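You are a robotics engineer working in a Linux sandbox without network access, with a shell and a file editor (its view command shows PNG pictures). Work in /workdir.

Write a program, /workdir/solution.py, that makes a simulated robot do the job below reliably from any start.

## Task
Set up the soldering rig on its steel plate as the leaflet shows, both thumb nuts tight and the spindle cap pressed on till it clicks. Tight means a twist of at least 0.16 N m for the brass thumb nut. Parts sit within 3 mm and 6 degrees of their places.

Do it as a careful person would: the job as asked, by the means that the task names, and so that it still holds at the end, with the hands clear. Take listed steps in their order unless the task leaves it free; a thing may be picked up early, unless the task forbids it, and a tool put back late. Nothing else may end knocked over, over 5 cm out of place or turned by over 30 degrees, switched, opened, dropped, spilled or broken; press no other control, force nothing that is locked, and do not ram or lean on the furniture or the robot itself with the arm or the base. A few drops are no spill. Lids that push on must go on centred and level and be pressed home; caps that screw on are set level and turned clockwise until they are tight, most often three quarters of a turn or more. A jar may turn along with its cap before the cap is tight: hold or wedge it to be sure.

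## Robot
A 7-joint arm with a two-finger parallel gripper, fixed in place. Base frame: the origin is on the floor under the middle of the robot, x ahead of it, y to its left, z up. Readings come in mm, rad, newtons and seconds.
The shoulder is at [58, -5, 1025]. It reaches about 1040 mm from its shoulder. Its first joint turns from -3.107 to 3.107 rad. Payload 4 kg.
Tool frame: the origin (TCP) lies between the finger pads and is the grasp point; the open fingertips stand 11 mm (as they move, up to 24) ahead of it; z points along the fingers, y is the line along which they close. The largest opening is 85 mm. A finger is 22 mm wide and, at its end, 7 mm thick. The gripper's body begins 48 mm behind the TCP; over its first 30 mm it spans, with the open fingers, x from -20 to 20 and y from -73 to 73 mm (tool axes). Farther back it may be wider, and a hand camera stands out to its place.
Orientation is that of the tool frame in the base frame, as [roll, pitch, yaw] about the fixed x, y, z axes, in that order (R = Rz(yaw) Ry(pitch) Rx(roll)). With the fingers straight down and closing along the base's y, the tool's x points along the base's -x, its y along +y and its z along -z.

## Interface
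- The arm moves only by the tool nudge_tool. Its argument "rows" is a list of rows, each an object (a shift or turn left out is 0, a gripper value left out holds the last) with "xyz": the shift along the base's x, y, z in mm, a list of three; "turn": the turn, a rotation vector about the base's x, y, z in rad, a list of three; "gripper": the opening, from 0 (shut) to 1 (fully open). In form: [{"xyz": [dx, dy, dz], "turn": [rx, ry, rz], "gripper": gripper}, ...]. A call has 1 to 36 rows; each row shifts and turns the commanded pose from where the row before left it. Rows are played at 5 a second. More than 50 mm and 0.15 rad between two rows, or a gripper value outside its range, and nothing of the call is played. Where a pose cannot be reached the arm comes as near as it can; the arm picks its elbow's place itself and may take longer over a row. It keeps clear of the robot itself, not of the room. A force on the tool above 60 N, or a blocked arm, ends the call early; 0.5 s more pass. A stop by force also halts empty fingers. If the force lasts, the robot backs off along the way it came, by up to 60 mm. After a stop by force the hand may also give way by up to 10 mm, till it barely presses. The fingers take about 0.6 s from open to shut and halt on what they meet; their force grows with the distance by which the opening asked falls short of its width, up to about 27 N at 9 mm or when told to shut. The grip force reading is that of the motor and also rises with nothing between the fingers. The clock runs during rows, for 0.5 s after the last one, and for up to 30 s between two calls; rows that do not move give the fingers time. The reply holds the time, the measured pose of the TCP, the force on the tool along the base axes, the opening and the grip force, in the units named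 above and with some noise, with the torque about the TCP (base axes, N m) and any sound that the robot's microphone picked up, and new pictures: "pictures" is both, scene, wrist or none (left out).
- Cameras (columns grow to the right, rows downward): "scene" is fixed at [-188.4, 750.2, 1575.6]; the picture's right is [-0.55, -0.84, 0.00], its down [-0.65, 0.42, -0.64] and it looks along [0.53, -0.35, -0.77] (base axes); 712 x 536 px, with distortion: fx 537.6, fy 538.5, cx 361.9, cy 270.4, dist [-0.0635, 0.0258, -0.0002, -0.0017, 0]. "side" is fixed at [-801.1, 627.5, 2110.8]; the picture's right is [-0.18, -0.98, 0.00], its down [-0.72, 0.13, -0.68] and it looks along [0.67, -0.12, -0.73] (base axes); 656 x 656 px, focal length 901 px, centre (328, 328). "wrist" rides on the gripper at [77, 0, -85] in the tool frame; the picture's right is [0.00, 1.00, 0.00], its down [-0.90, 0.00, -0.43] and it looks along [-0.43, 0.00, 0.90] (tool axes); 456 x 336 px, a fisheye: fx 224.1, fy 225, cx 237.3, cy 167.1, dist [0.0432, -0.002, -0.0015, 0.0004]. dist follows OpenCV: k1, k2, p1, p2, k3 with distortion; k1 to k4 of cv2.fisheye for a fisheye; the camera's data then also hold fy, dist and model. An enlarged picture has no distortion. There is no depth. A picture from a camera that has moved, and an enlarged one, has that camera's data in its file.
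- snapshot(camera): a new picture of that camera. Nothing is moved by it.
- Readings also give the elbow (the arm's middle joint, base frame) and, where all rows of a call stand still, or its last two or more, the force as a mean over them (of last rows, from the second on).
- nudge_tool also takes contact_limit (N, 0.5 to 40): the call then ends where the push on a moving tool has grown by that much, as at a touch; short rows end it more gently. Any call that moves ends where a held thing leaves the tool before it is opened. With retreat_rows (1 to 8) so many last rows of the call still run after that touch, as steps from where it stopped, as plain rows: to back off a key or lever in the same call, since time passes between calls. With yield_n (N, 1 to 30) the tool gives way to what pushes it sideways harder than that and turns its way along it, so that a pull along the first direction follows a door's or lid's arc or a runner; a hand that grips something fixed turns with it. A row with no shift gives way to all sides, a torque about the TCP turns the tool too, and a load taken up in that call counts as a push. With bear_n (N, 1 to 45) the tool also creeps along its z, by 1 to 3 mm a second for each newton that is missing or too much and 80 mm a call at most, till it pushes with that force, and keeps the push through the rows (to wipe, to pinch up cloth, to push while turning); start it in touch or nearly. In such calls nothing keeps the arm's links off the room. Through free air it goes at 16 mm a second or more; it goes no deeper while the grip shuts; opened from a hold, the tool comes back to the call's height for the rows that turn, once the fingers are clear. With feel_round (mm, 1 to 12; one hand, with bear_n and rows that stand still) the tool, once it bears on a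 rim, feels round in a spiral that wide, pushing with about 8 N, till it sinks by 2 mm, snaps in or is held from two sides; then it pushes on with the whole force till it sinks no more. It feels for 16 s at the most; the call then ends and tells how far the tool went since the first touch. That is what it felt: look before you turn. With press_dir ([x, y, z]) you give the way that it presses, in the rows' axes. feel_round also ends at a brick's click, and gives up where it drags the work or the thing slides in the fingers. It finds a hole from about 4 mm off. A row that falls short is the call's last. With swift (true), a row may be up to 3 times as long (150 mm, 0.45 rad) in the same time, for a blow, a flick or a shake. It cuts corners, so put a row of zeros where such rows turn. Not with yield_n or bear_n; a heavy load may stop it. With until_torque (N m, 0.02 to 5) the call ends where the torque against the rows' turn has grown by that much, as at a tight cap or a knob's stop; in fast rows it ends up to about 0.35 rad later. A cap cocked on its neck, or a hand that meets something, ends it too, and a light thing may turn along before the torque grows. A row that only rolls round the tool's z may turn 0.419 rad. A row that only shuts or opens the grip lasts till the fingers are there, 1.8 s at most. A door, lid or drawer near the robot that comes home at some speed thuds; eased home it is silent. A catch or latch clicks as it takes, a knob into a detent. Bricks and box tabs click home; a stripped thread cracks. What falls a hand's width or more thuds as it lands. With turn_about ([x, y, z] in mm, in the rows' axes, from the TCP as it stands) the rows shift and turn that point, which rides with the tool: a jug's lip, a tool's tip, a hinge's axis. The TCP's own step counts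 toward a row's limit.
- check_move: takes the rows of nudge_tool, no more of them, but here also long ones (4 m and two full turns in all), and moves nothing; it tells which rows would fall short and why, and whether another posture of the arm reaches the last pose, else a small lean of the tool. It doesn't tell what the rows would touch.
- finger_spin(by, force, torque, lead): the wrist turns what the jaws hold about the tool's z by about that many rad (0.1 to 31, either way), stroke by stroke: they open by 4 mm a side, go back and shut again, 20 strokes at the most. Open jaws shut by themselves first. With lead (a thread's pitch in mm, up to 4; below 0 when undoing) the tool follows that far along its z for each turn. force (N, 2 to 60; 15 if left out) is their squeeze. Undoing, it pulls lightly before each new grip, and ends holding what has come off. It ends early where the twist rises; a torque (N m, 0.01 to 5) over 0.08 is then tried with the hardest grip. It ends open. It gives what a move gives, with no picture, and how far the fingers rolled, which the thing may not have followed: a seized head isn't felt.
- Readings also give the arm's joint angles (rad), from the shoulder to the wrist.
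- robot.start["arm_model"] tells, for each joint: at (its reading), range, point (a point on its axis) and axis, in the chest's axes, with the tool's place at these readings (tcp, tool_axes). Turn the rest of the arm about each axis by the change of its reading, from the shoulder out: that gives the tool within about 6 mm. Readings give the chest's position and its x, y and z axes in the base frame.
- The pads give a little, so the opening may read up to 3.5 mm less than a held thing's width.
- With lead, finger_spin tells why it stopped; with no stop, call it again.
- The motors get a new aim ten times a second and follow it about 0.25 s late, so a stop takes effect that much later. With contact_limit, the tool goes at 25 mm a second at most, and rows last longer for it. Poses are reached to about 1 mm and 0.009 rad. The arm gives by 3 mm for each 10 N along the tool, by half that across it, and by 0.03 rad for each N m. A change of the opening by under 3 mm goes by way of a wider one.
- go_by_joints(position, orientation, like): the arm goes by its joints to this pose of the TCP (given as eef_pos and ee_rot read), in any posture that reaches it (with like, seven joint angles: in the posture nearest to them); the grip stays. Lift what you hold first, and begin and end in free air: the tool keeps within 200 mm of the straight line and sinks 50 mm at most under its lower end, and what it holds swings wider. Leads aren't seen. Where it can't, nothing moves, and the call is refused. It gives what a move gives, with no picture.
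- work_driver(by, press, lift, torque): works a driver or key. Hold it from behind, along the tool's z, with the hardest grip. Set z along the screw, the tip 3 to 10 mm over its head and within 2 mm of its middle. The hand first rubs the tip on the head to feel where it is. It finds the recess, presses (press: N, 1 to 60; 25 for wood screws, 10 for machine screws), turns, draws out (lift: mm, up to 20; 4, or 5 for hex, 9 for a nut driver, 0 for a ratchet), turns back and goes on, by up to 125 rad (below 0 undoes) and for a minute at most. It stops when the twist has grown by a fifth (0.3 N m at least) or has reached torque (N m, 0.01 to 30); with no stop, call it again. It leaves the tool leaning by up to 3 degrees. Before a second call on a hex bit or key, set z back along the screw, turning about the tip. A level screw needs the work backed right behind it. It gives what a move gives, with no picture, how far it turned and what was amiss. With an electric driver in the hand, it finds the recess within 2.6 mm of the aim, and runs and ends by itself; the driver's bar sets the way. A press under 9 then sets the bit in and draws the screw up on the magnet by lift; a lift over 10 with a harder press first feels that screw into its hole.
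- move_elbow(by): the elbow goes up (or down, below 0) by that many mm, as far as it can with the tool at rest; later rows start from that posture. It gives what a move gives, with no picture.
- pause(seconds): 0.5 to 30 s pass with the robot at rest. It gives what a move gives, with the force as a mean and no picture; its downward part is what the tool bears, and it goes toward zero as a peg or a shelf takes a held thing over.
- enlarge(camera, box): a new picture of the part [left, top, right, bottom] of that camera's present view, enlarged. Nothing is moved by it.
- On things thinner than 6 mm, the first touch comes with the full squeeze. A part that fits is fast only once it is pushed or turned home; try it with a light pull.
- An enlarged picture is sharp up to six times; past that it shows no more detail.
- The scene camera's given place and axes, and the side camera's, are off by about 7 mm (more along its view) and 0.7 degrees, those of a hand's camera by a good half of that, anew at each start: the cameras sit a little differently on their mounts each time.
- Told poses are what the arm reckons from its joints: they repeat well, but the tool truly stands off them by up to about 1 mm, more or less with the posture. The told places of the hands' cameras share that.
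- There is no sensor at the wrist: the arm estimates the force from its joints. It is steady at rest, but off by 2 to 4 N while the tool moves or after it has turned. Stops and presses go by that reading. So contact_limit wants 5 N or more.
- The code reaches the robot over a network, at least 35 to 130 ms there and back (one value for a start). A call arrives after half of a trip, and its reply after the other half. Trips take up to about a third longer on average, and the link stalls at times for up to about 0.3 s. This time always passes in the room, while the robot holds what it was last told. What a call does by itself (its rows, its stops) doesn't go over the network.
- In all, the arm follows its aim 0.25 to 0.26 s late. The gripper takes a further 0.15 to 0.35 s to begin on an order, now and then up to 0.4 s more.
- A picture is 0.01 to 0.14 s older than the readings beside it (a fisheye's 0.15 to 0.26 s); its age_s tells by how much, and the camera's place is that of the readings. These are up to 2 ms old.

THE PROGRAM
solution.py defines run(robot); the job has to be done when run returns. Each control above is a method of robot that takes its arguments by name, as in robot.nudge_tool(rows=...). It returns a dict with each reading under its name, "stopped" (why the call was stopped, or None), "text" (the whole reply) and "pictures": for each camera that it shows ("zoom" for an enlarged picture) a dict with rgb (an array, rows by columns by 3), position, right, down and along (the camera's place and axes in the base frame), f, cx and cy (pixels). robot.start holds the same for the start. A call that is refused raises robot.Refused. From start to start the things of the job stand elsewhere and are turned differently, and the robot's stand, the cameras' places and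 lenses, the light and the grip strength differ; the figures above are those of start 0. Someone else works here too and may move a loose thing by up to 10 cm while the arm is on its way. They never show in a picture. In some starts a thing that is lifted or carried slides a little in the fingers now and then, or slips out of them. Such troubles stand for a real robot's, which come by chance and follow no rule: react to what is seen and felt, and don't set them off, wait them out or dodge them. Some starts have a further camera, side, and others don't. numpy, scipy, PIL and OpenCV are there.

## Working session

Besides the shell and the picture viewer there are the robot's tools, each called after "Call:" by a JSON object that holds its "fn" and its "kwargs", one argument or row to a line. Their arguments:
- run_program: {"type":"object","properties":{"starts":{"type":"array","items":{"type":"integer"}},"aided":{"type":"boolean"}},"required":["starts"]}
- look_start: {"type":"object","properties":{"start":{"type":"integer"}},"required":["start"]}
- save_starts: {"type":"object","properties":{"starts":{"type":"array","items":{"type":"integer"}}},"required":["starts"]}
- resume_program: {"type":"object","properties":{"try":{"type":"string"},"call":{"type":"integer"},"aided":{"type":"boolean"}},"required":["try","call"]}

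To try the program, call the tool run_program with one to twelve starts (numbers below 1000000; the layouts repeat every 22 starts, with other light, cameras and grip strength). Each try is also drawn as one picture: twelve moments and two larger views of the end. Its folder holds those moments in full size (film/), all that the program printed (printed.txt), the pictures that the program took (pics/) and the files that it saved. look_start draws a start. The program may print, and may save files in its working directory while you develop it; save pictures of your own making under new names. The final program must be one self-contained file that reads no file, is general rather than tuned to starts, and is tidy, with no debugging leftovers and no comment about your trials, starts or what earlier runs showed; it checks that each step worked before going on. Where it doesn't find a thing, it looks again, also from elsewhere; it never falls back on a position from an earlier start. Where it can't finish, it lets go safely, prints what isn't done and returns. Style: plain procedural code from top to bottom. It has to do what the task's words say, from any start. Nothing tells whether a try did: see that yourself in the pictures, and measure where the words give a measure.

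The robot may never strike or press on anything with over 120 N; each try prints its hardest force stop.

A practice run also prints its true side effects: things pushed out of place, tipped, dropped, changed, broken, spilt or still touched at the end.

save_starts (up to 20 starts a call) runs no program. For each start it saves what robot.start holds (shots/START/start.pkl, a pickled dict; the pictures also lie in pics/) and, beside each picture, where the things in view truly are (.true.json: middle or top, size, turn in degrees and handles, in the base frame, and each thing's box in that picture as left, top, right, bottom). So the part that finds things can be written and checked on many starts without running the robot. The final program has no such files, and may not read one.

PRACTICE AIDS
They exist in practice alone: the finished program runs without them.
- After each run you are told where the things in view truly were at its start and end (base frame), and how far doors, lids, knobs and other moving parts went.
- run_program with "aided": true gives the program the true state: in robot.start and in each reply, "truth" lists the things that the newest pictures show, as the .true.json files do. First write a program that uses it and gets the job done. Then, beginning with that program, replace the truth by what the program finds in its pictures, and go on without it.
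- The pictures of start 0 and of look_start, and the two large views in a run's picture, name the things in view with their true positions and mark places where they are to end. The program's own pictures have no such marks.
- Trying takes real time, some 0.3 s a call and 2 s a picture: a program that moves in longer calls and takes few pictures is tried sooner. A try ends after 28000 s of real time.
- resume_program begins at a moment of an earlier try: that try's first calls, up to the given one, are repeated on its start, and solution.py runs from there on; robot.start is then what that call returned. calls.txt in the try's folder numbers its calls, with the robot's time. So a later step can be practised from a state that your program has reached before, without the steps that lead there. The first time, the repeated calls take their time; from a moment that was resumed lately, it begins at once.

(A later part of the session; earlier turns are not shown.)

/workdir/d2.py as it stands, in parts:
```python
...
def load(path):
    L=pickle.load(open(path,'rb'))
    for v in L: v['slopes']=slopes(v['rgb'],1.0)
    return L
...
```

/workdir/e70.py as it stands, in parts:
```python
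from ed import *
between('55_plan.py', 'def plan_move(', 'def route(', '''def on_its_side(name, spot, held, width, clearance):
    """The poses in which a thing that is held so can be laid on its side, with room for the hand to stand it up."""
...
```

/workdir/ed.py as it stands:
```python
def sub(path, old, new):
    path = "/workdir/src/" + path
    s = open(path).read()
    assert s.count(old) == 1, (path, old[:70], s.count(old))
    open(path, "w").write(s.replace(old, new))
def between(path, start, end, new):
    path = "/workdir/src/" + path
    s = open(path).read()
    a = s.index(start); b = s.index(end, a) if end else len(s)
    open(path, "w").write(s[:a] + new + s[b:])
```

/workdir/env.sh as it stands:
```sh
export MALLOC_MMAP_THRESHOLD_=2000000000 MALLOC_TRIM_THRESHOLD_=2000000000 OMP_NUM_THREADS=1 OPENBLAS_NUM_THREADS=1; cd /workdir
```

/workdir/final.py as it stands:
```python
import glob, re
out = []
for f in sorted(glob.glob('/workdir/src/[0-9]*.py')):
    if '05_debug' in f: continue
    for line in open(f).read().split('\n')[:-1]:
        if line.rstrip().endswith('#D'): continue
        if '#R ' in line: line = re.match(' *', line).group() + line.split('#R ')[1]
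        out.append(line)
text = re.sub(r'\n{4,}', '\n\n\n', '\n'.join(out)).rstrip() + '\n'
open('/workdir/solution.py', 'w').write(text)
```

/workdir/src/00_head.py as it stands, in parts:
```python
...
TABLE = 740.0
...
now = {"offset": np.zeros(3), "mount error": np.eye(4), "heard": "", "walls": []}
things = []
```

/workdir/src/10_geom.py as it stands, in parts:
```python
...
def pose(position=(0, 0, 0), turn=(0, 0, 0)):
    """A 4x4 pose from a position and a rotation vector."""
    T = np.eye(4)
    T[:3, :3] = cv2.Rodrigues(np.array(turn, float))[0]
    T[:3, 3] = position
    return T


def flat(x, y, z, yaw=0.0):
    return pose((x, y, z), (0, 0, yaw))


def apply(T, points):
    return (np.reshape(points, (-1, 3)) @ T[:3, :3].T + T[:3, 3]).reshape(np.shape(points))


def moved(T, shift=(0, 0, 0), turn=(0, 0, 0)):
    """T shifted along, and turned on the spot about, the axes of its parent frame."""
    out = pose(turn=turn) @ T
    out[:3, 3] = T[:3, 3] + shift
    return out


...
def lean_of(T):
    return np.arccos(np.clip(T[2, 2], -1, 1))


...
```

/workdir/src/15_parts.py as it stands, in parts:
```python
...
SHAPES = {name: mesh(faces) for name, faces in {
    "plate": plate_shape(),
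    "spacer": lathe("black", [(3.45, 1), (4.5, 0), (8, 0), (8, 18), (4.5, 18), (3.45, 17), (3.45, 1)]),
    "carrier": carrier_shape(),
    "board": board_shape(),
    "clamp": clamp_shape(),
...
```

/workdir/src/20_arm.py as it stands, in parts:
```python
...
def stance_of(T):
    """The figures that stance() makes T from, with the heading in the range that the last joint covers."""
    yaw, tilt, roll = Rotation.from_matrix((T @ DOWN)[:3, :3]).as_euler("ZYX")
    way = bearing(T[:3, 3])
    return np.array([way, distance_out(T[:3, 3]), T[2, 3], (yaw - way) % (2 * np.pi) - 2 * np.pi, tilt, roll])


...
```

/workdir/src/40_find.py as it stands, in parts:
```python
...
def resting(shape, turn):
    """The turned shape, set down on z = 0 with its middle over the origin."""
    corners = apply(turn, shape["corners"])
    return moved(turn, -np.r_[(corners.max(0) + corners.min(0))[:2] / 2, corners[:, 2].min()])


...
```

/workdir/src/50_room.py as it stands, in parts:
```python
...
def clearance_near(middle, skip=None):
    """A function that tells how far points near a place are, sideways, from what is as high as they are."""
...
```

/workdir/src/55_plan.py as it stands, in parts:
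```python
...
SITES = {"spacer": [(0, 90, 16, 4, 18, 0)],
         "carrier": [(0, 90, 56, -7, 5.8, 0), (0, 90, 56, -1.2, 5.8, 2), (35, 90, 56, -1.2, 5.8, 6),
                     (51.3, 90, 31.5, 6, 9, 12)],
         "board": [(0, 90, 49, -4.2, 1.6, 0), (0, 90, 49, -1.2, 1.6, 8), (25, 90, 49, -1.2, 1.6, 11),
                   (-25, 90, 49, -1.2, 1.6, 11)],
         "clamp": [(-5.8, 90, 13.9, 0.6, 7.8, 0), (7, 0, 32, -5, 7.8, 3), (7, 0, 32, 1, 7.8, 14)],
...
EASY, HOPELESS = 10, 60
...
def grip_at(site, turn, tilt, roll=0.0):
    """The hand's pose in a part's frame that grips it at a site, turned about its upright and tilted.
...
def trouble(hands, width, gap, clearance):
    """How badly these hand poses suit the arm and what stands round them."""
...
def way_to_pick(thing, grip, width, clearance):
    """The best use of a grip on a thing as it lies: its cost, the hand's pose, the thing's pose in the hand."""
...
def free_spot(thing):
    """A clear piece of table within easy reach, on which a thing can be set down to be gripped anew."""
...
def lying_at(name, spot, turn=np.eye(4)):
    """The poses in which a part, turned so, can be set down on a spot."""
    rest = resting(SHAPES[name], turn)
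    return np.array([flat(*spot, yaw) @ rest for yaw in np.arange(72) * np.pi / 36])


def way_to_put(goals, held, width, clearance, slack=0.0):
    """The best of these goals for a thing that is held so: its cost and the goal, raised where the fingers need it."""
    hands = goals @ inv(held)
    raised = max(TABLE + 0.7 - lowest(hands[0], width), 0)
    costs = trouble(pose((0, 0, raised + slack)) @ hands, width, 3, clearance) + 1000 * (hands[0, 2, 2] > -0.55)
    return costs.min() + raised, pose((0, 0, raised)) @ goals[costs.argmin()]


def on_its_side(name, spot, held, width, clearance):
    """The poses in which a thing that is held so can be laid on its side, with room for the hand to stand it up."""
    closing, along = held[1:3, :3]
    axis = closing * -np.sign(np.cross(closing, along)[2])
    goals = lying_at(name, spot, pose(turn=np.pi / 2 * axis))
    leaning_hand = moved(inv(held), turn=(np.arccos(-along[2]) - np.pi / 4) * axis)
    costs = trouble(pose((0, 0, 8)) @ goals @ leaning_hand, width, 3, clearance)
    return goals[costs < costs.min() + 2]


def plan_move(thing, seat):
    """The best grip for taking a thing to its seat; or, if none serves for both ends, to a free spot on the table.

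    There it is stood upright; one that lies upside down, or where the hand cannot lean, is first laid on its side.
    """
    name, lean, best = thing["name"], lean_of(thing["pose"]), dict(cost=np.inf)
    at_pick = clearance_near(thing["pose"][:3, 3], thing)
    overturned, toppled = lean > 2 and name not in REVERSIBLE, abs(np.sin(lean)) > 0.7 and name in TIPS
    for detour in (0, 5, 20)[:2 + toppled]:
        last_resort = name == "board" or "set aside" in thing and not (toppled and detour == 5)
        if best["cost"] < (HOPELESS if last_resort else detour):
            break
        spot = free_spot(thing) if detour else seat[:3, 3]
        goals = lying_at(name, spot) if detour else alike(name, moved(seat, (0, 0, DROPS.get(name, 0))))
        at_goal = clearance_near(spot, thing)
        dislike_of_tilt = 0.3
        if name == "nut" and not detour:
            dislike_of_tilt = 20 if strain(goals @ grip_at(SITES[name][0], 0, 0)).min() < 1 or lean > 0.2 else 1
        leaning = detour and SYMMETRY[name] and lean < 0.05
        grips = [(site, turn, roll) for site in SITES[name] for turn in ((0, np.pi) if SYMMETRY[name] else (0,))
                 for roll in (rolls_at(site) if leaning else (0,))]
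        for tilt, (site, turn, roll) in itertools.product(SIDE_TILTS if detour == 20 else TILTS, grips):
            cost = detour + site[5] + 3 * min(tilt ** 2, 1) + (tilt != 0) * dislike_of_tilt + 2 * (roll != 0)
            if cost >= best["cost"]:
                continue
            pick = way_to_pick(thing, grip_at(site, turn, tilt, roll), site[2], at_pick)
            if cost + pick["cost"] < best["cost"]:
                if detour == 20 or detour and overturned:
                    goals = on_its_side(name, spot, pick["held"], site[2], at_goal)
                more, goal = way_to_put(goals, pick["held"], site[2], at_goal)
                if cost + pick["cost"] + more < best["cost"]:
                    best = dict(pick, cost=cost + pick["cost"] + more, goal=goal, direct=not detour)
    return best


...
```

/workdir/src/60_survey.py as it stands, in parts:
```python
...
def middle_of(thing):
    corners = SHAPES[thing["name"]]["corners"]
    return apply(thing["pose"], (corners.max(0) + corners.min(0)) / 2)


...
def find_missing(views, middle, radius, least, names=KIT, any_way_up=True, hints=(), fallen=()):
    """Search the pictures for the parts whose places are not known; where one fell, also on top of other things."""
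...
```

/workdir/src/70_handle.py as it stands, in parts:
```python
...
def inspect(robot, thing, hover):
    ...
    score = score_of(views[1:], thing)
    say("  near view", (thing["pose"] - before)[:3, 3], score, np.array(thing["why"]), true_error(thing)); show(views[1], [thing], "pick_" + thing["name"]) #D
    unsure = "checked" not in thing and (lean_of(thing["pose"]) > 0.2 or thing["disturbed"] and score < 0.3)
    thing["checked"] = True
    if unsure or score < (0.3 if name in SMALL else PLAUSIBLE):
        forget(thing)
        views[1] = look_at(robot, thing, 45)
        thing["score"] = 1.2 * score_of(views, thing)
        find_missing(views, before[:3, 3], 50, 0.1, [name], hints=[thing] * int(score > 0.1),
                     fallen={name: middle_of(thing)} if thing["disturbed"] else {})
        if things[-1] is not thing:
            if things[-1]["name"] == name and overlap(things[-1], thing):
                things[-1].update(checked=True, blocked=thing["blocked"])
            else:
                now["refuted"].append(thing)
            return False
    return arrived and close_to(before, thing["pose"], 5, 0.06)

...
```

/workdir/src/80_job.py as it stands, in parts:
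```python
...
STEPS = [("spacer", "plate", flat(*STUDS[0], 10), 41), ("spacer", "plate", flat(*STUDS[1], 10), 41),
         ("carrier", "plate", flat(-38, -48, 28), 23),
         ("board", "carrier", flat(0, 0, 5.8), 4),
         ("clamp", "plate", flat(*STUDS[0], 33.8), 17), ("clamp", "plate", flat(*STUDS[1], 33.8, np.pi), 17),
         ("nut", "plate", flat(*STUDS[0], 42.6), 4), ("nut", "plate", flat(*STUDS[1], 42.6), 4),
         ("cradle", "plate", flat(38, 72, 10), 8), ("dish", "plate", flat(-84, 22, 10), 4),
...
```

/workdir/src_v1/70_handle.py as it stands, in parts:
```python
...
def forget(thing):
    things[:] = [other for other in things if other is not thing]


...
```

```bash
cd /workdir; for r in runs/035_*; do echo "== $r"; sed -n '/STATE survey/,$p' $r/printed.txt | grep "DROPPED\|LOST\|found\| cost \|NO PLAN\|FAILED\|STEP OK\|END\|Error\|may not\|gripped [0-9.]* [0-9]\|lowered\| > " | grep -v "as gripped\|force on the tool changed" | cut -c1-135 | head -48; done
```

```text
== runs/035_start44
[30] spindle cost 0.0 True gap 6 pick [-194.15   -0.     -0.  ] place [-88.68   0.     0.  ]
[40]   gripped 7.9 8 [ 0.03  0.86  0.73 -0.32 -0.11 -0.18] [-1.   0.4  0.6]
[44]   DROPPED spindle 0 [262.02 391.33 837.59] 43.15
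[47]   LOST 0.0 [261.71 391.44 850.08]
[72] found spindle [223.39 410.97 744.  ] 95.6 0.09 0.06 TRUE d=[-0.7  2.   5.6] tilt=96/96
[79] found spindle [222.66 412.45 748.85] 96.49 0.33 0.22 TRUE d=[ 0.7 -0.6  1.2] tilt=96/96
[79] spindle cost 21.02 True gap 6 pick [-44.13  40.99 -11.47] place [-76.28 -55.     0.  ]
[89]   gripped 7.9 8 [-0.26 -0.21 -1.22 -0.09  0.11  0.1 ] [-0.5  0.7  1.7]
[101]   lowered [0.01 0.38 0.32] [-0.5 -0.2  4.8]
[105] STEP OK spindle
[105] cradle cost 1.7 True gap 6 pick [-134.38   20.      0.  ] place [-92.85  20.02  -0.  ]
[116]   gripped 28.1 28 [-0.86 -0.14 -0.35  0.11 -0.12 -0.2 ] [-0.3 -2.8 -0.4]
[119]   route cost 45 False True
[128]   lowered [0.25 0.06 1.52] [1.4 0.8 3.2]
[133] STEP OK cradle
END [] 188.382222729
== runs/035_start45
[69] spindle cost 0.0 True gap 6 pick [-173.43    0.     -0.  ] place [-79.16   0.    -0.  ]
[79]   gripped 7.9 8 [-1.11 -0.1   0.36  0.32  0.11  0.1 ] [0.1 0.3 0.9]
[83]   DROPPED spindle 3 [434.68 423.08 834.84] 40.17
[86]   LOST 0.0 [434.45 422.67 847.68]
[111] found spindle [516.13 443.27 754.01] 8.26 0.12 0.12 TRUE d=[-89.3  82.1 -33.5] tilt=96/8
[118] found spindle [564.02 396.75 744.24] 96.42 0.1 0.07 TRUE d=[-120.7  111.1    5.8] tilt=96/96
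[150] found spindle [398.38 493.06 774.49] 99.65 0.1 0.07 TRUE d=[ 12.9   8.3 -23. ] tilt=96/100
[157] found spindle [412.18 501.42 750.51] 96.77 0.26 0.17 TRUE d=[-0.5 -0.5 -0.4] tilt=96/97
[157] spindle cost 35.08 False gap 6 pick [-170.71    3.23   -0.2 ] place [-150.26   10.      0.  ]
[167]   gripped 7.9 8 [ 0.81  0.33 -0.11 -0.1   0.11 -0.13] [-0.1 -0.9  0.4]
[178] spindle cost 10.84 True gap 6 pick [-151.39  -40.      0.  ] place [-281.28   50.      0.  ]
[185] spindle cost 16.9 True gap 6 pick [-152.08  -40.31    0.03] place [-286.63   55.      0.  ]
[195]   gripped 7.9 8 [ 0.26  0.53 -0.56 -0.04  0.3  -0.19] [-0.5  1.6 -0.8]
[208]   lowered [ 0.17 -0.15  1.67] [0.  1.6 7.7]
[213] STEP OK spindle
[213] spacer cost 0.0 True gap 6 pick [-226.91    0.     -0.  ] place [-101.41   -0.01    0.  ]
[223]   gripped 15.5 16 [ 0.18 -0.26 -0.43  0.21 -0.12 -0.39] [ 1.6  2.8 -0.9]
[228]   DROPPED spacer 10 [263.74 455.4  834.35] 64.69
[231]   LOST 0.0 [264.08 454.7  853.83]
[256] found spacer [196.42 395.96 753.51] 91.09 0.24 0.17 TRUE d=[0.  0.1 1.7] tilt=90/91
[256] spacer cost 0.0 True gap 6 pick [-203.57    0.     -0.  ] place [-101.49   -0.01    0.  ]
[266]   gripped 15.8 16 [-0.03 -0.28 -0.33 -0.38  0.11  0.02] [-0.8  0.3  0.1]
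[278]   lowered [0.6  0.35 0.49] [-3.  -0.4  4. ]
[282] STEP OK spacer
END [] 370.120141581
== runs/035_start46
[30] spindle cost 0.0 True gap 6 pick [-211.08    0.     -0.  ] place [-163.58   -0.     -0.  ]
[40]   gripped 8.0 8 [-0.01 -0.44  0.41 -0.21  0.11 -0.25] [ 0.  -1.4  1. ]
[44]   DROPPED spindle 1 [286.38 550.42 834.51] 39.81
[47]   LOST 0.0 [286.18 550.64 846.33]
[72] found spindle [375.05 671.82 755.49] 95.76 0.1 0.06 TRUE d=[-168.8  -95.9    2.2] tilt=96/96
[79] found spindle [342.61 707.48 796.69] 157.57 0.12 0.07 TRUE d=[-124.7 -143.2  -16.9] tilt=96/158
[111] found spindle [202.62 569.57 757.09] 90.54 0.14 0.1 TRUE d=[ 0.3  2.1 -1.8] tilt=96/91
[118] found spindle [203.51 572.2  754.38] 96.35 0.18 0.06 TRUE d=[-0.4 -0.6  3.6] tilt=96/96
[118] spindle cost 17.39 True gap 6 pick [-101.74   46.35   -0.51] place [-95.69 -50.    -0.  ]
[135] found spindle [203.83 570.98 755.69] 96.94 0.25 0.16 TRUE d=[-0.8  0.5  2.6] tilt=96/97
[135] spindle cost 16.65 True gap 6 pick [-277.78  -41.79   -6.22] place [-275.78   55.      0.  ]
[145]   gripped 8.0 8 [-0.21 -0.11 -0.45  0.16  0.3  -0.3 ] [ 1.7 -0.4  2.2]
[161]   lowered [ 0.1  -0.41 -1.62] [-0.1  0.6  0.4]
[165] STEP OK spindle
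[165] dish cost 1.08 True gap 6 pick [-191.83   20.     -0.  ] place [-162.49   20.      0.  ]
[175]   gripped 54.1 54.2 [ 0.26 -0.04  0.06  0.35 -0.35 -0.08] [0.7 0.3 0.3]
[180]   DROPPED dish 7 [643.35 524.2  836.95] 69.51
[183]   LOST 0.0 [644.55 526.77 856.56]
[208] found dish [642.38 526.98 746.13] 2.85 0.18 0.18 TRUE d=[-3.3  6.7  8.6] tilt=0/3
[208] found clamp [293.29 630.43 749.61] 0.0 0.32 0.32 TRUE d=[-0.5 -0.5  3.5] tilt=0/0
[214] dish cost 1.15 True gap 6 pick [-163.81   19.25   -0.25] place [-162.4   20.     0. ]
[224]   gripped 54.1 54.2 [-0.7   0.98  0.2   0.05  0.35 -0.29] [0.3 0.2 1.8]
[235]   lowered [-0.08 -0.02 -1.38] [ 1.  -0.4 -1.6]
[239] STEP OK dish
END [] 365.317768073
== runs/035_start51
[24] spindle cost 1.02 True gap 6 pick [-178.33   20.     -0.  ] place [-93.44  20.     0.  ]
[34]   gripped 8.1 8 [ 0.46  0.07  0.59 -0.2  -0.18  0.3 ] [0.4 1.1 0.5]
[38]   DROPPED spindle 0 [235.67 707.25 838.71] 42.52
[41]   LOST 0.0 [235.28 711.45 849.73]
[66] found spindle [202.12 744.71 748.47] 95.76 0.22 0.15 TRUE d=[1.7 3.1 1.2] tilt=96/96
[73] found spindle [204.61 746.9  748.53] 94.93 0.29 0.2 TRUE d=[-0.6  1.2  0.8] tilt=96/95
[73] spindle cost 11.71 True gap 6 pick [-109.9    54.93   -0.53] place [-95.93 -40.     0.  ]
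[83]   gripped 8.1 8 [ 1.01  0.53 -0.09  0.22 -0.29  0.11] [0.3 1.7 1.9]
[95]   lowered [0.21 0.1  0.22] [-1.1 -1.4  3.8]
[99] STEP OK spindle
[99] tin cost 0.0 True gap 6 pick [-243.47   -0.      0.  ] place [-102.45   -0.01   -0.01]
[113]   gripped 45.2 46.2 [-0.02  0.77 -0.05 -0.03 -0.4  -0.29] [-1.1 -0.7 -0.3]
[120]   DROPPED tin 4 [459.04 304.38 864.72] 93.61
[123]   LOST 0.0 [458.76 304.61 889.26]
[148] found tin [434.18 188.61 769.74] 179.1 0.35 0.25 TRUE d=[-0.2  0.6  0.3] tilt=180/179
[156] found tin [434.21 189.31 769.38] 179.89 0.43 0.3 TRUE d=[-0.2 -0.3  0.6] tilt=180/180
[156] tin NO PLAN 220.28 [434.21 189.31 769.38] TRUE d=[-0.2 -0.3  0.6] tilt=180/180
[187] found tin [420.78 201.21 762.97] 82.39 0.25 0.16 TRUE d=[  2.1  -2.3 -10. ] tilt=180/82
[194] found tin [434.56 189.25 769.36] 179.84 0.32 0.23 TRUE d=[-0.5 -0.3  0.6] tilt=180/180
[194] tin NO PLAN 262.9 [434.56 189.25 769.36] TRUE d=[-0.5 -0.3  0.6] tilt=180/180
[225] found tin [434.36 188.55 747.66] 0.0 0.12 0.12 TRUE d=[-0.4  0.4 -7.7] tilt=180/0
[232] found tin [434.29 189.18 769.11] 179.83 0.37 0.26 TRUE d=[-0.3 -0.2  0.9] tilt=180/180
IndexError: index 0 is out of bounds for axis 0 with size 0
END [] 417.838062218
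== runs/035_start54
[30] spindle cost 1.07 True gap 6 pick [-322.47  -20.     -0.  ] place [-90.25 -20.     0.  ]
[41]   gripped 8.0 8 [-0.66 -0.56  0.57  0.09  0.12  0.3 ] [ 0.2  1.3 -0.2]
[45]   DROPPED spindle 13 [344.58 541.6  837.08] 40.85
[48]   LOST 0.0 [340.92 540.33 847.58]
[73] found spindle [739.11 408.02 749.79] 94.56 0.14 0.09 TRUE d=[-436.7  171.5   22.3] tilt=0/95
[106] found spindle [319.72 558.93 808.3 ] 176.73 0.08 0.06 TRUE d=[  6.9  12.4 -11.5] tilt=0/177
[113] found spindle [323.83 567.01 743.92] 7.64 0.12 0.12 TRUE d=[ 1.6  2.5 -0.5] tilt=0/8
[113] spindle cost 0.05 True gap 6 pick [-199.85   -7.64   -0.02] place [-89.68  -0.     0.  ]
[120] spindle cost 0.0 True gap 6 pick [-224.89   -0.29   -0.  ] place [-89.68  -0.     0.  ]
[130]   gripped 8.0 8 [-0.1   0.55  0.66 -0.04 -0.11 -0.12] [-0.4 -0.8 -1.2]
[141]   lowered [ 0.26  0.03 -0.55] [ 0.4  0.3 -0.8]
[145] STEP OK spindle
[145] spacer cost 0.0 True gap 6 pick [-209.19   -0.     -0.  ] place [-113.82   -0.      0.  ]
[155]   gripped 15.6 16 [ 0.25  0.28 -0.09 -0.02  0.23  0.39] [-0.6  1.6  0.1]
[160]   DROPPED spacer 3 [129.27 475.04 832.6 ] 63.56
[163]   LOST 0.0 [129.46 474.47 852.09]
[188] found spacer [ 70.97 493.97 747.55] 0.0 0.27 0.27 TRUE d=[0.  0.  0.5] tilt=0/0
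[194] spacer cost 0.0 True gap 6 pick [-173.45   -0.     -0.  ] place [-113.79   -0.      0.  ]
[204]   gripped 15.6 16 [-0.42 -0.4  -0.47 -0.09  0.   -0.11] [-1.7  1.   0. ]
[216]   lowered [0.33 0.3  0.24] [-1.4 -2.5  4.7]
[220] STEP OK spacer
[220] cradle cost 24.67 False gap 1.5 pick [-150.51   19.9    -6.1 ] place [-99.38  19.9   -6.1 ]
[226]   route cost 32 True False
[232]   gripped 28.5 28 [ 0.06  0.02  0.29 -0.15 -0.06  0.12] [0.9 0.7 0.3]
[235]   route cost 727 False True
[245] cradle cost 0.0 True gap 6 pick [-97.65   0.     0.  ] place [-94.75  -0.     0.  ]
[255]   gripped 28.1 28 [ 0.41 -0.29 -0.39 -0.09 -0.    0.05] [-0.2 -0.8 -0.5]
[259]   DROPPED cradle 8 [327.39 460.18 800.97] 35.44
[262]   LOST 0.0 [327.57 459.47 833.87]
[287] found cradle [284.87 479.64 752.62] 17.86 0.22 0.13 TRUE d=[-0.2  0.3  0.5] tilt=18/18
[294] found cradle [285.09 479.44 752.18] 17.34 0.32 0.19 TRUE d=[-0.5  0.6  0.9] tilt=18/17
[294] cradle cost 0.56 True gap 6 pick [-273.25   16.33    5.89] place [-274.88    0.      0.  ]
[304]   gripped 28.1 28 [-0.89 -0.18  0.2  -0.22 -0.24  0.18] [ 0.  -0.8  0.1]
[315]   lowered [ 0.05 -0.22  0.38] [-2.1 -0.4  2.9]
[319] STEP OK cradle
END [] 439.896669355
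== runs/035_start56
[74] spindle cost 0.0 True gap 6 pick [-113.74   -0.     -0.  ] place [-292.48   -0.     -0.  ]
[84]   gripped 8.2 8 [-0.04 -0.03 -0.64  0.21 -0.23 -0.3 ] [-1.3 -0.9  0.4]
[88]   DROPPED spindle 0 [200.92 641.83 838.44] 42.78
[91]   LOST 0.0 [201.23 641.67 849.65]
[116] found spindle [192.41 647.73 739.97] 0.0 0.32 0.32 TRUE d=[ 0.6 -0.7  0.2] tilt=0/0
[122] spindle cost 0.0 True gap 6 pick [-183.26   -0.     -0.  ] place [-292.45   -0.     -0.  ]
[132]   gripped 8.2 8 [ 0.6  -0.5   0.78 -0.03  0.   -0.  ] [-0.5 -0.3  2.1]
[143]   lowered [-0.42  0.27 -0.48] [-2.2 -1.2  3.1]
[147] STEP OK spindle
[147] cradle cost 0.62 True gap 6 pick [-286.69   -0.      0.  ] place [-292.41    0.      0.01]
[157]   gripped 28.1 28 [-0.36  0.23 -0.36  0.21 -0.06 -0.15] [0.7 1.4 0.5]
[162]   DROPPED cradle 3 [476.29 441.89 840.36] 74.42
[165]   LOST 0.0 [476.58 442.19 872.2 ]
[190] found cradle [552.42 419.91 739.93] 0.0 0.21 0.21 TRUE d=[ 2.6 -0.9 -0.6] tilt=0/0
[196] cradle cost 2.68 True gap 6 pick [-106.12   30.     -0.  ] place [-112.47   30.     -0.01]
[209]   gripped 28.1 28 [-0.21  0.42 -0.34  0.02 -0.09 -0.2 ] [-2.2  0.   0.4]
[222]   lowered [0.34 0.22 0.16] [ 0.3 -1.   5.8]
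[226] STEP OK cradle
[226] jar cost 1.59 True gap 6 pick [-94.74 -15.     0.  ] place [-292.79  -15.      0.01]
[237]   gripped 33.9 34.6 [ 0.24  0.01  0.47 -0.17 -0.18 -0.3 ] [-0.2 -0.9 -0.2]
[242]   DROPPED jar 0 [566.96 227.89 862.49] 73.6
[245]   LOST 0.0 [566.79 223.8  873.48]
[270] found jar [593.52 235.89 742.1 ] 3.03 0.27 0.17 TRUE d=[ 1.5 -1.9 -1.8] tilt=0/3
[277] jar cost 0.05 True gap 6 pick [-99.06  -0.5    0.01] place [-273.43   -0.      0.01]
[288]   gripped 33.1 34.6 [ 0.02  0.09  0.58 -0.09 -0.31 -0.21] [0.8 0.2 0.9]
[291]   route cost 97 True False
[302]   lowered [-0.55 -0.05  1.36] [-1.2 -2.1  7.1]
[306] STEP OK jar
END [] 381.405610495
== runs/035_start59
[144] spindle cost 0.71 True gap 6 pick [-162.79   15.      0.  ] place [-288.5   15.     0. ]
[154]   gripped 8.1 8 [ 0.88  0.06 -1.49  0.03  0.18 -0.19] [0.9 0.  0.1]
[158]   DROPPED spindle 16 [347.16 593.46 835.22] 37.02
[161]   LOST 0.0 [350.16 591.88 844.44]
[186] found spindle [351.88 610.49 748.09] 0.0 0.37 0.37 TRUE d=[-0.9 -0.5  3.1] tilt=0/0
[192] spindle cost 0.02 True gap 6 pick [-114.52   -0.     -0.  ] place [-288.26   -0.      0.  ]
[202]   gripped 8.1 8 [-0.31  0.2  -0.49 -0.09  0.29  0.11] [1.5 0.1 2.4]
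[213]   lowered [-0.25  0.33 -0.66] [-0.1 -1.8  3.5]
[217] STEP OK spindle
[217] cap cost 0.05 True gap 6 pick [-178.59   -0.      0.  ] place [-288.37   -0.      0.02]
[228]   gripped 17.6 18 [ 0.36  0.39 -0.74  0.03 -0.52 -0.04] [-0.2  0.1  1.7]
[233]   DROPPED cap 0 [558.75 302.02 832.55] 63.67
[236]   LOST 0.0 [558.4  301.87 851.04]
[261] found cap [623.63 266.25 749.49] 91.83 0.43 0.3 
[261] found spool [428.04 233.95 739.62] 0.0 0.45 0.45 TRUE d=[1.  1.  0.4] tilt=0/0
[272] found cap [624.68 266.76 748.09] 88.26 0.56 0.38 
[272] cap cost 7.55 True gap 6 pick [-10.5  -38.23  -2.9 ] place [-269.86   49.99    0.02]
[283]   gripped 17.9 18 [-0.52 -0.8   0.38  0.09  0.18  0.16] [-0.8  1.6  0.4]
[304]   lowered [ 0.09  0.16 -2.34] [ 0.1 -0.4 -0.8]
[309] STEP OK cap
END [] 519.754464772
== runs/035_start62
[30] spindle cost 0.0 True gap 6 pick [-298.54    0.     -0.  ] place [-78.11   0.     0.  ]
[40]   gripped 8.1 8 [-0.51 -0.17  0.09 -0.21  0.   -0.06] [ 0.3 -0.5  2.5]
[44]   DROPPED spindle 0 [231.15 547.19 838.75] 43.71
[47]   LOST 0.0 [231.16 547.76 850.14]
[72] found spindle [191.13 567.24 740.28] 0.0 0.46 0.46 TRUE d=[-0.1 -0.2 -0.1] tilt=0/0
[78] spindle cost 0.0 True gap 6 pick [-61.9  -0.    0. ] place [-78.12   0.     0.  ]
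[88]   gripped 8.1 8 [ 0.76 -0.02  0.22  0.09 -0.11  0.01] [1.8 1.3 2.3]
[99]   lowered [ 0.64 -0.31 -0.7 ] [ 1.1 -2.   2.8]
[103] STEP OK spindle
[103] cradle cost 4.02 True gap 6 pick [-147.9   45.     0. ] place [-265.86   45.01   -0.01]
[114]   gripped 27.9 28 [ 0.49 -0.16 -0.13 -0.24  0.09 -0.02] [-1.1  0.9  2. ]
[119]   DROPPED cradle 23 [540.67 318.38 885.13] 120.3
[122]   LOST 0.0 [534.26 325.12 917.93]
[147] found cradle [510.81 264.22 753.24] 12.82 0.18 0.11 TRUE d=[-0.2 -0.3  0.5] tilt=13/13
[154] found cradle [510.97 264.19 754.03] 13.4 0.39 0.24 TRUE d=[-0.3 -0.1 -0.3] tilt=13/13
[154] cradle cost 3.4 True gap 6 pick [-163.31    3.39   -0.33] place [-174.91   -9.99    0.01]
[164]   gripped 80.0 80 [ 0.39 -0.52 -0.29  0.12  0.16 -0.1 ] [-0.4 -0.9  0.6]
[175]   lowered [ 0.58 -0.08  0.87] [-0.6 -1.8  3.4]
[179] STEP OK cradle
[179] tin cost 0.38 True gap 6 pick [-308.23   -5.      0.  ] place [-74.34  -4.99   0.01]
[189]   gripped 45.3 46.2 [ 0.54  0.04  0.12 -0.34 -0.1  -0.19] [-0.5 -0.5 -1.8]
[192]   route cost 126 True False
[194]   DROPPED tin 0 [657.54 330.71 831.52] 59.55
[197]   LOST 0.0 [656.95 331.99 854.33]
[222] found tin [658.46 327.92 740.03] 0.0 0.2 0.2 TRUE d=[-0.5 -1.9 -0. ] tilt=0/0
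[229] found tin [658.74 327.44 740.78] 0.0 0.25 0.25 TRUE d=[-0.7 -1.4 -0.8] tilt=0/0
[229] tin cost 0.28 True gap 6 pick [-318.96    0.      0.  ] place [-69.18   0.     0.01]
[237] found tin [610.28 368.25 740.08] 0.0 0.23 0.23 TRUE d=[-0.3 -2.3 -0.1] tilt=0/0
[244] found tin [610.43 367.06 741.69] 0.0 0.27 0.27 TRUE d=[-0.4 -1.1 -1.7] tilt=0/0
[244] tin cost 0.0 True gap 6 pick [-208.96    0.      0.  ] place [-69.18   0.     0.01]
[254]   gripped 45.6 46.2 [ 0.71  0.33  0.12 -0.09 -0.11 -0.1 ] [-0.3  0.1 -0.6]
[257]   route cost 86 True False
[266]   lowered [0.32 0.54 1.15] [-1.2 -1.8  5.6]
[270] STEP OK tin
END [] 451.88857706
== runs/035_start63
[43] spindle cost 2.5 True gap 6 pick [-34.01 -35.     0.  ] place [-106.67  -35.      0.  ]
[54]   gripped 8.1 8 [-0.5  -0.76  0.46 -0.15  0.22 -0.26] [ 1.4 -0.3  1. ]
[59]   DROPPED spindle 10 [322.84 478.85 876.97] 81.62
[62]   LOST 0.0 [329.24 474.98 888.44]
[87] found spindle [327.05 536.11 758.43] 94.99 0.12 0.08 TRUE d=[0.4 0.9 1.9] tilt=96/95
[94] found spindle [310.86 599.74 749.97] 88.94 0.34 0.23 TRUE d=[ 12.8 -65.3   7.5] tilt=96/89
[126] found spindle [316.22 380.62 744.06] 18.16 0.11 0.06 TRUE d=[ 27.1 125.4 -11.5] tilt=96/18
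[133] found spindle [291.18 317.24 748.99] 98.71 0.12 0.08 TRUE d=[ 67.3 176.8  13.1] tilt=96/99
[165] found spindle [399.53 553.52 757.18] 85.91 0.08 0.06 TRUE d=[-69.5 -15.1  -1.1] tilt=96/86
[172] found spindle [328.89 586.4  747.96] 107.03 0.12 0.07 TRUE d=[ -5.7 -54.   17.9] tilt=96/107
[179] found spindle [281.78 621.82 775.2 ] 63.23 0.21 0.11 TRUE d=[ 46.7 -87.4 -29.3] tilt=96/63
[186] found spindle [287.39 626.26 750.26] 88.21 0.1 0.07 TRUE d=[ 36.2 -91.9   6.9] tilt=96/88
[186] spindle cost 56.72 True gap 6 pick [-128.11   31.05  -22.53] place [-93. -55.  -0.]
[195] found spindle [321.63 588.67 741.02] 91.08 0.12 0.08 TRUE d=[ 36.9 -94.9  17.5] tilt=96/91
[195] spindle NO PLAN 116.39 [321.63 588.67 741.02] TRUE d=[ 36.9 -94.9  17.5] tilt=96/91
[202] found spindle [349.14 578.91 793.25] 175.81 0.15 0.1 TRUE d=[ -9.6 -66.2  -8.5] tilt=96/176
[209] found spindle [403.67 556.73 760.33] 10.6 0.13 0.12 TRUE d=[-58.1 -44.6 -28.7] tilt=96/11
[216] found spindle [408.23 495.34 754.31] 88.62 0.17 0.12 TRUE d=[-49.7  -1.6   3. ] tilt=96/89
[223] found spindle [430.93 462.05 794.35] 163.99 0.14 0.08 TRUE d=[-86.8  45.3 -10.6] tilt=96/164
[230] found spindle [389.43 510.34 743.25] 91.83 0.14 0.1 TRUE d=[-66.1  23.8  15.6] tilt=96/92
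[262] found spindle [329.75 531.5  756.2 ] 0.0 0.05 0.05 TRUE d=[ 11.3 -17.5 -25. ] tilt=96/0
[269] found spindle [346.7  560.26 747.15] 90.59 0.1 0.07 TRUE d=[-23.4 -26.2  11.1] tilt=96/91
[276] found spindle [355.11 491.29 753.24] 85.25 0.1 0.07 TRUE d=[0.2 0.1 2.5] tilt=96/85
[283] found spindle [333.82 572.67 750.75] 87.28 0.15 0.1 TRUE d=[ -9.8 -38.    6. ] tilt=96/87
[315] found spindle [356.65 552.55 743.61] 100.21 0.1 0.06 TRUE d=[-34.6 -20.2  19.1] tilt=96/100
[315] FAILED spindle
END ['spindle'] 572.74584682
```

```bash
cd /workdir; . ./env.sh; grep -B12 "IndexError" runs/035_start51/printed.txt | cut -c1-160 | tail -13; sed -n '/^\[87\] found/,/^\[94\] check/p' runs/035_start63/printed.txt | grep -v "aslant" | cut -c1-150; cat > d68.py <<'EOF'
from replay import *
run='035_start51'
c, n_, t_ = pickle.load(open(f'/workdir/runs/{run}/state_survey.pkl', 'rb')); now.clear(); now.update(n_); now['room']=now['room'].astype(float); things[:] = t_
tin=[t for t in things if t['name']=='tin'][0]; tin['pose']=pose((434.2,189.3,769.4),(np.pi-0.002,0,0))
seat=things[0]['pose']@STEPS[11][2]
p=plan_move(tin,seat); print(p['cost'],p['direct'])
at=clearance_near(tin['pose'][:3,3],tin); spot=free_spot(tin); ag=clearance_near(spot,tin); print(spot)
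site=SITES['tin'][0]
for tilt in np.radians([-55,-50,-45,-40,-35,0,35,40,45,50,55]):
    pk=way_to_pick(tin,grip_at(site,0,tilt),site[2],at)
    if np.isfinite(pk['cost']):
        g=on_its_side('tin',spot,pk['held'],site[2],ag)
        more=way_to_put(g,pk['held'],site[2],ag)[0] if len(g) else None
        closing, along = pk['held'][1:3, :3]; axis = closing * -np.sign(np.cross(closing, along)[2])
        allg=lying_at('tin',spot,pose(turn=np.pi/2*axis))
        print(round(np.degrees(tilt)), round(pk['cost'],1), len(g), more, way_to_put(allg,pk['held'],site[2],ag)[0])
EOF
python3 d68.py; ls runs/035_start63 | grep "d009[34]\|d0093"
```

```text
  column, row = np.moveaxis(np.rint(points[..., :2] - middle[:2] + 260).astype(int).clip(0, 519), -1, 0)
PS[k]):
           ~~~~~~~^^^^^^^^^^^^^^^^^^
  File "solution.py", line 1886, in do_step
    before, plan = thing["pose"], plan_move(thing, target)
                                  ~~~~~~~~~^^^^^^^^^^^^^^^
  File "solution.py", line 1142, in plan_move
    more, goal = way_to_put(goals, pick["held"], site[2], at_goal)
                 ~~~~~~~~~~^^^^^^^^^^^^^^^^^^^^^^^^^^^^^^^^^^^^^^^
  File "solution.py", line 1098, in way_to_put
    raised = max(TABLE + 0.7 - lowest(hands[0], width), 0)
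                                      ~~~~~^^^
IndexError: index 0 is out of bounds for axis 0 with size 0
[87] found spindle [327.05 536.11 758.43] 94.99 0.12 0.08 TRUE d=[0.4 0.9 1.9] tilt=96/95
[87] check spindle [327.05 536.11 758.43] 0.08 835.0
[93]   two views [  8.93 -11.24   1.71] [-1.5  -0.45  2.41] z 20.84 0.2
[93]   near view [-1.41 -0.44  2.27] 0.34 [0.7 0.5] TRUE d=[0.5 0.4 0.5] tilt=96/97
[94] found spindle [310.86 599.74 749.97] 88.94 0.34 0.23 TRUE d=[ 12.8 -65.3   7.5] tilt=96/89
[94] check spindle [310.86 599.74 749.97] 0.23 835.0
220.28052671226672 False
[483.83 213.01 740.  ]
-55 131.7 29 80.49525014421559 0.27940912486387387
-50 131.5 29 225.94414043153927 0.4630498768640937
-45 1.5 29 214.55572479309285 0.6088310935995741
-40 1.2 28 376.77415994726215 0.7085568147760266
-35 1.0 29 359.0945792344406 0.7602767386749237
0 0.0 11 2021.4530176683043 1129.7062682215744
35 1.6 12 753.4711849046842 129.70626822157433
40 2.1 12 674.6381362757915 129.70626822157433
45 26.0 12 583.7219585184387 0.0
50 51.3 12 447.6368510802048 0.0
55 67.6 12 315.33979881268453 0.0
d0093_pick_spindle.jpg
```

```bash
cd /workdir; . ./env.sh; python3 - <<'EOF'
from ed import *
between('55_plan.py', 'def on_its_side(', 'def plan_move(', '''def on_its_side(name, spot, held, width, clearance):
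    """The poses in which a thing that is held so can be laid on its side, and how hard it is to stand it up from each."""
    closing, along = held[1:3, :3]
    axis = np.copysign(1, np.cross(along, closing)[2]) * closing
    goals = lying_at(name, spot, pose(turn=np.pi / 2 * axis))
    leaning_hand = moved(inv(held), turn=(np.arccos(np.clip(-along[2], -1, 1)) - np.pi / 4) * axis)
    return goals, np.minimum(trouble(pose((0, 0, 8)) @ goals @ leaning_hand, width, 3, clearance), 12)


'''.replace('The poses in which a thing that is held so can be laid on its side, and how hard it is to stand it up from each.','The poses in which a thing held so can be laid on its side, and how hard it is to stand it up from each.'))
sub('55_plan.py', 'def way_to_put(goals, held, width, clearance, slack=0.0):', 'def way_to_put(goals, held, width, clearance, slack=0.0, dislike=0.0):')
sub('55_plan.py', '''    return costs.min() + raised, pose((0, 0, raised)) @ goals[costs.argmin()]''', '''    best = np.argmin(costs + dislike)
    return costs[best] + raised, pose((0, 0, raised)) @ goals[best]''')
sub('55_plan.py', '''                if detour == 20 or detour and overturned:
                    goals = on_its_side(name, spot, pick["held"], site[2], at_goal)
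                more, goal = way_to_put(goals, pick["held"], site[2], at_goal)
''', '''                if detour == 20 or detour and overturned:
                    goals, later = on_its_side(name, spot, pick["held"], site[2], at_goal)
                more, goal = way_to_put(goals, pick["held"], site[2], at_goal, dislike=later)
''')
sub('55_plan.py', '''        at_goal = clearance_near(spot, thing)
        dislike_of_tilt = 0.3
''', '''        at_goal = clearance_near(spot, thing)
        dislike_of_tilt, later = 0.3, 0.0
''')
sub('70_handle.py', '''        find_missing(views, before[:3, 3], 50, 0.1, [name], hints=[thing] * int(score > 0.1),
''', '''        find_missing(views, middle_of(thing), 20 if score > 0.3 else 50, 0.1, [name], hints=[thing] * int(score > 0.1),
''')
EOF
cat > d69.py <<'EOF'
from replay import *
def chain(c, seat):
    for k in range(5):
        t=time.time(); p=plan_move(c,seat)
        if not np.isfinite(p['cost']): print('inf'); return
        print(' ',c['name'], round(p['cost'],1), p['direct'], p['width'], 'pick', np.degrees(stance_of(p['hand'])[3:]).round(), 'place', np.degrees(stance_of(p['goal']@inv(p['held']))[3:]).round(), p['goal'][:3,3].round(), round(np.degrees(lean_of(p['goal']))), round(time.time()-t,1), flush=True)
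        if p['direct'] or p['cost']>HOPELESS: break
        c['pose']=moved(p['goal'], (0,0,TABLE-apply(p['goal'],SHAPES[c['name']]['corners'])[:,2].min())); c['set aside']=True
def load_state(run, tag='survey'):
    c, n_, t_ = pickle.load(open(f'/workdir/runs/{run}/state_{tag}.pkl', 'rb')); now.clear(); now.update(n_); now['room']=now['room'].astype(float); things[:] = t_
load_state('035_start51')
tin=[t for t in things if t['name']=='tin'][0]; tin['pose']=pose((434.2,189.3,769.4),(np.pi,0,0)); chain(tin, things[0]['pose']@STEPS[11][2])
n_,t_=pickle.load(open('/tmp/s20b.pkl','rb')); now.clear(); now.update(n_); things[:]=t_; chain(things[-1], things[0]['pose']@STEPS[8][2])
rng=np.random.default_rng(1)
for run in ('035_start46','035_start63'):
  for k,tip in ((8,180),(9,180),(10,90),(13,96),(0,90),(4,90)):
    load_state(run); name=STEPS[k][0]; c=[t for t in things if t['name']==name][0]
    at=middle_of([t for t in things if t['name']==('tin' if name!='clamp' else 'jar')][0]); forget([t for t in things if t['name']==('tin' if name!='clamp' else 'jar')][0])
    c['pose']=flat(at[0],at[1],TABLE,rng.random()*6.28)@resting(SHAPES[name],pose(turn=(np.radians(tip),0,0))); print(run,name,tip); chain(c, things[0]['pose']@STEPS[k][2])
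EOF
timeout 200 python3 d69.py
```

```text
  tin 8.2 False 46.2 pick [-38. -35.  -0.] place [-289.   55.    0.] [481. 228. 763.] 90 2.6
  tin 23.3 False 46.2 pick [-287.    0.    0.] place [-127.    0.    0.] [481. 198. 763.] 90 1.4
  tin 3.7 True 46.2 pick [-129.  -45.    0.] place [-268.   45.    0.] [384. 509. 750.] 0 0.6
  cradle 31.9 False 80 pick [-310.   -9.    0.] place [-271.  -10.    0.] [482. 293. 754.] 90 2.0
  cradle 15.7 True 6.1 pick [-274.   45.    0.] place [ -9. -45.   0.] [499. 531. 749.] 0 1.1
035_start46 cradle 180
  cradle 8.6 False 28 pick [-18. -35.   0.] place [-112.   55.    0.] [530. 278. 780.] 90 2.2
  cradle 3.9 True 28 pick [-293.   50.   -0.] place [-335.  -40.    0.] [626. 397. 749.] 0 0.5
035_start46 dish 180
  dish 8.5 False 54.2 pick [-40. -35.  -0.] place [-255.   55.    0.] [523. 299. 767.] 90 2.1
  dish 4.9 True 54.2 pick [-251.  -35.    0.] place [-162.   55.   -0.] [644. 527. 749.] 0 0.6
035_start46 jar 90
  jar 28.5 False 34.6 pick [-69. -39.  13.] place [-281.  -40.   -0.] [534. 277. 757.] 90 2.1
  jar 3.6 True 34.6 pick [-284.   55.    0.] place [-89. -35.  -0.] [571. 401. 749.] 0 0.7
035_start46 spindle 96
  spindle 38.8 True 8 pick [-115.   38.   26.] place [-81. -55.  -0.] [502. 414. 753.] 0 1.4
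035_start46 spacer 90
  spacer 8.8 True 16 pick [-193.   54.  -17.] place [-49. -35.  -0.] [592. 576. 749.] 0 1.1
035_start46 clamp 90
  clamp 36.1 False 32 pick [-318.    0.    0.] place [-268.    0.    0.] [535. 296. 747.] 90 1.4
  clamp 20.6 False 32 pick [-269.   55.    0.] place [-317.  -35.    0.] [534. 293. 746.] 0 1.0
  clamp 1.1 True 13.9 pick [-227.   20.    0.] place [-168.   20.   -0.] [592. 576. 773.] 0 0.6
035_start63 cradle 180
  cradle 60.6 False 6.1 pick [ -4. -45.   0.] place [-50.  45.   0.] [423. 329. 756.] 90 2.7
035_start63 dish 180
  dish 8.1 False 54.2 pick [-63. -35.   0.] place [-291.   55.    0.] [403. 336. 767.] 90 2.2
  dish 23.3 False 54.2 pick [-108.    0.   -0.] place [-275.    0.    0.] [410. 326. 767.] 90 1.6
  dish 4.2 True 54.2 pick [-96. -40.   0.] place [-119.   50.    0.] [253. 558. 750.] 0 0.6
035_start63 jar 90
  jar 9.9 True 34.6 pick [-297.   33.  -24.] place [-22. -55.  -0.] [349. 448. 750.] 0 1.4
035_start63 spindle 96
  spindle 39.4 False 8 pick [-113.  -14.   10.] place [-274.  -20.    0.] [423. 310. 748.] 90 1.6
  spindle 7.6 True 8 pick [-277.   55.    0.] place [-108.  -35.    0.] [315. 387. 754.] 0 1.1
035_start63 spacer 90
  spacer 6.6 True 16 pick [-209.   50.   -0.] place [-87. -40.   0.] [190. 525. 750.] 0 1.0
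035_start63 clamp 90
  clamp 36.7 False 32 pick [-157.    0.    0.] place [-34.  -0.   0.] [408. 338. 747.] 90 1.5
  clamp 22.9 False 32 pick [-35. -40.   0.] place [-286.   50.   -0.] [399. 327. 746.] 0 1.0
  clamp 0.0 True 13.9 pick [-194.    0.    0.] place [-306.    0.   -0.] [190. 525. 774.] 0 0.5
```

```bash
cd /workdir; . ./env.sh; python3 final.py; python3 -m py_compile solution.py; awk 'length>120' solution.py; grep -n "#D\|say(\|DEBUG" solution.py; wc solution.py
```

```text
 1868 11934 90828 solution.py
```

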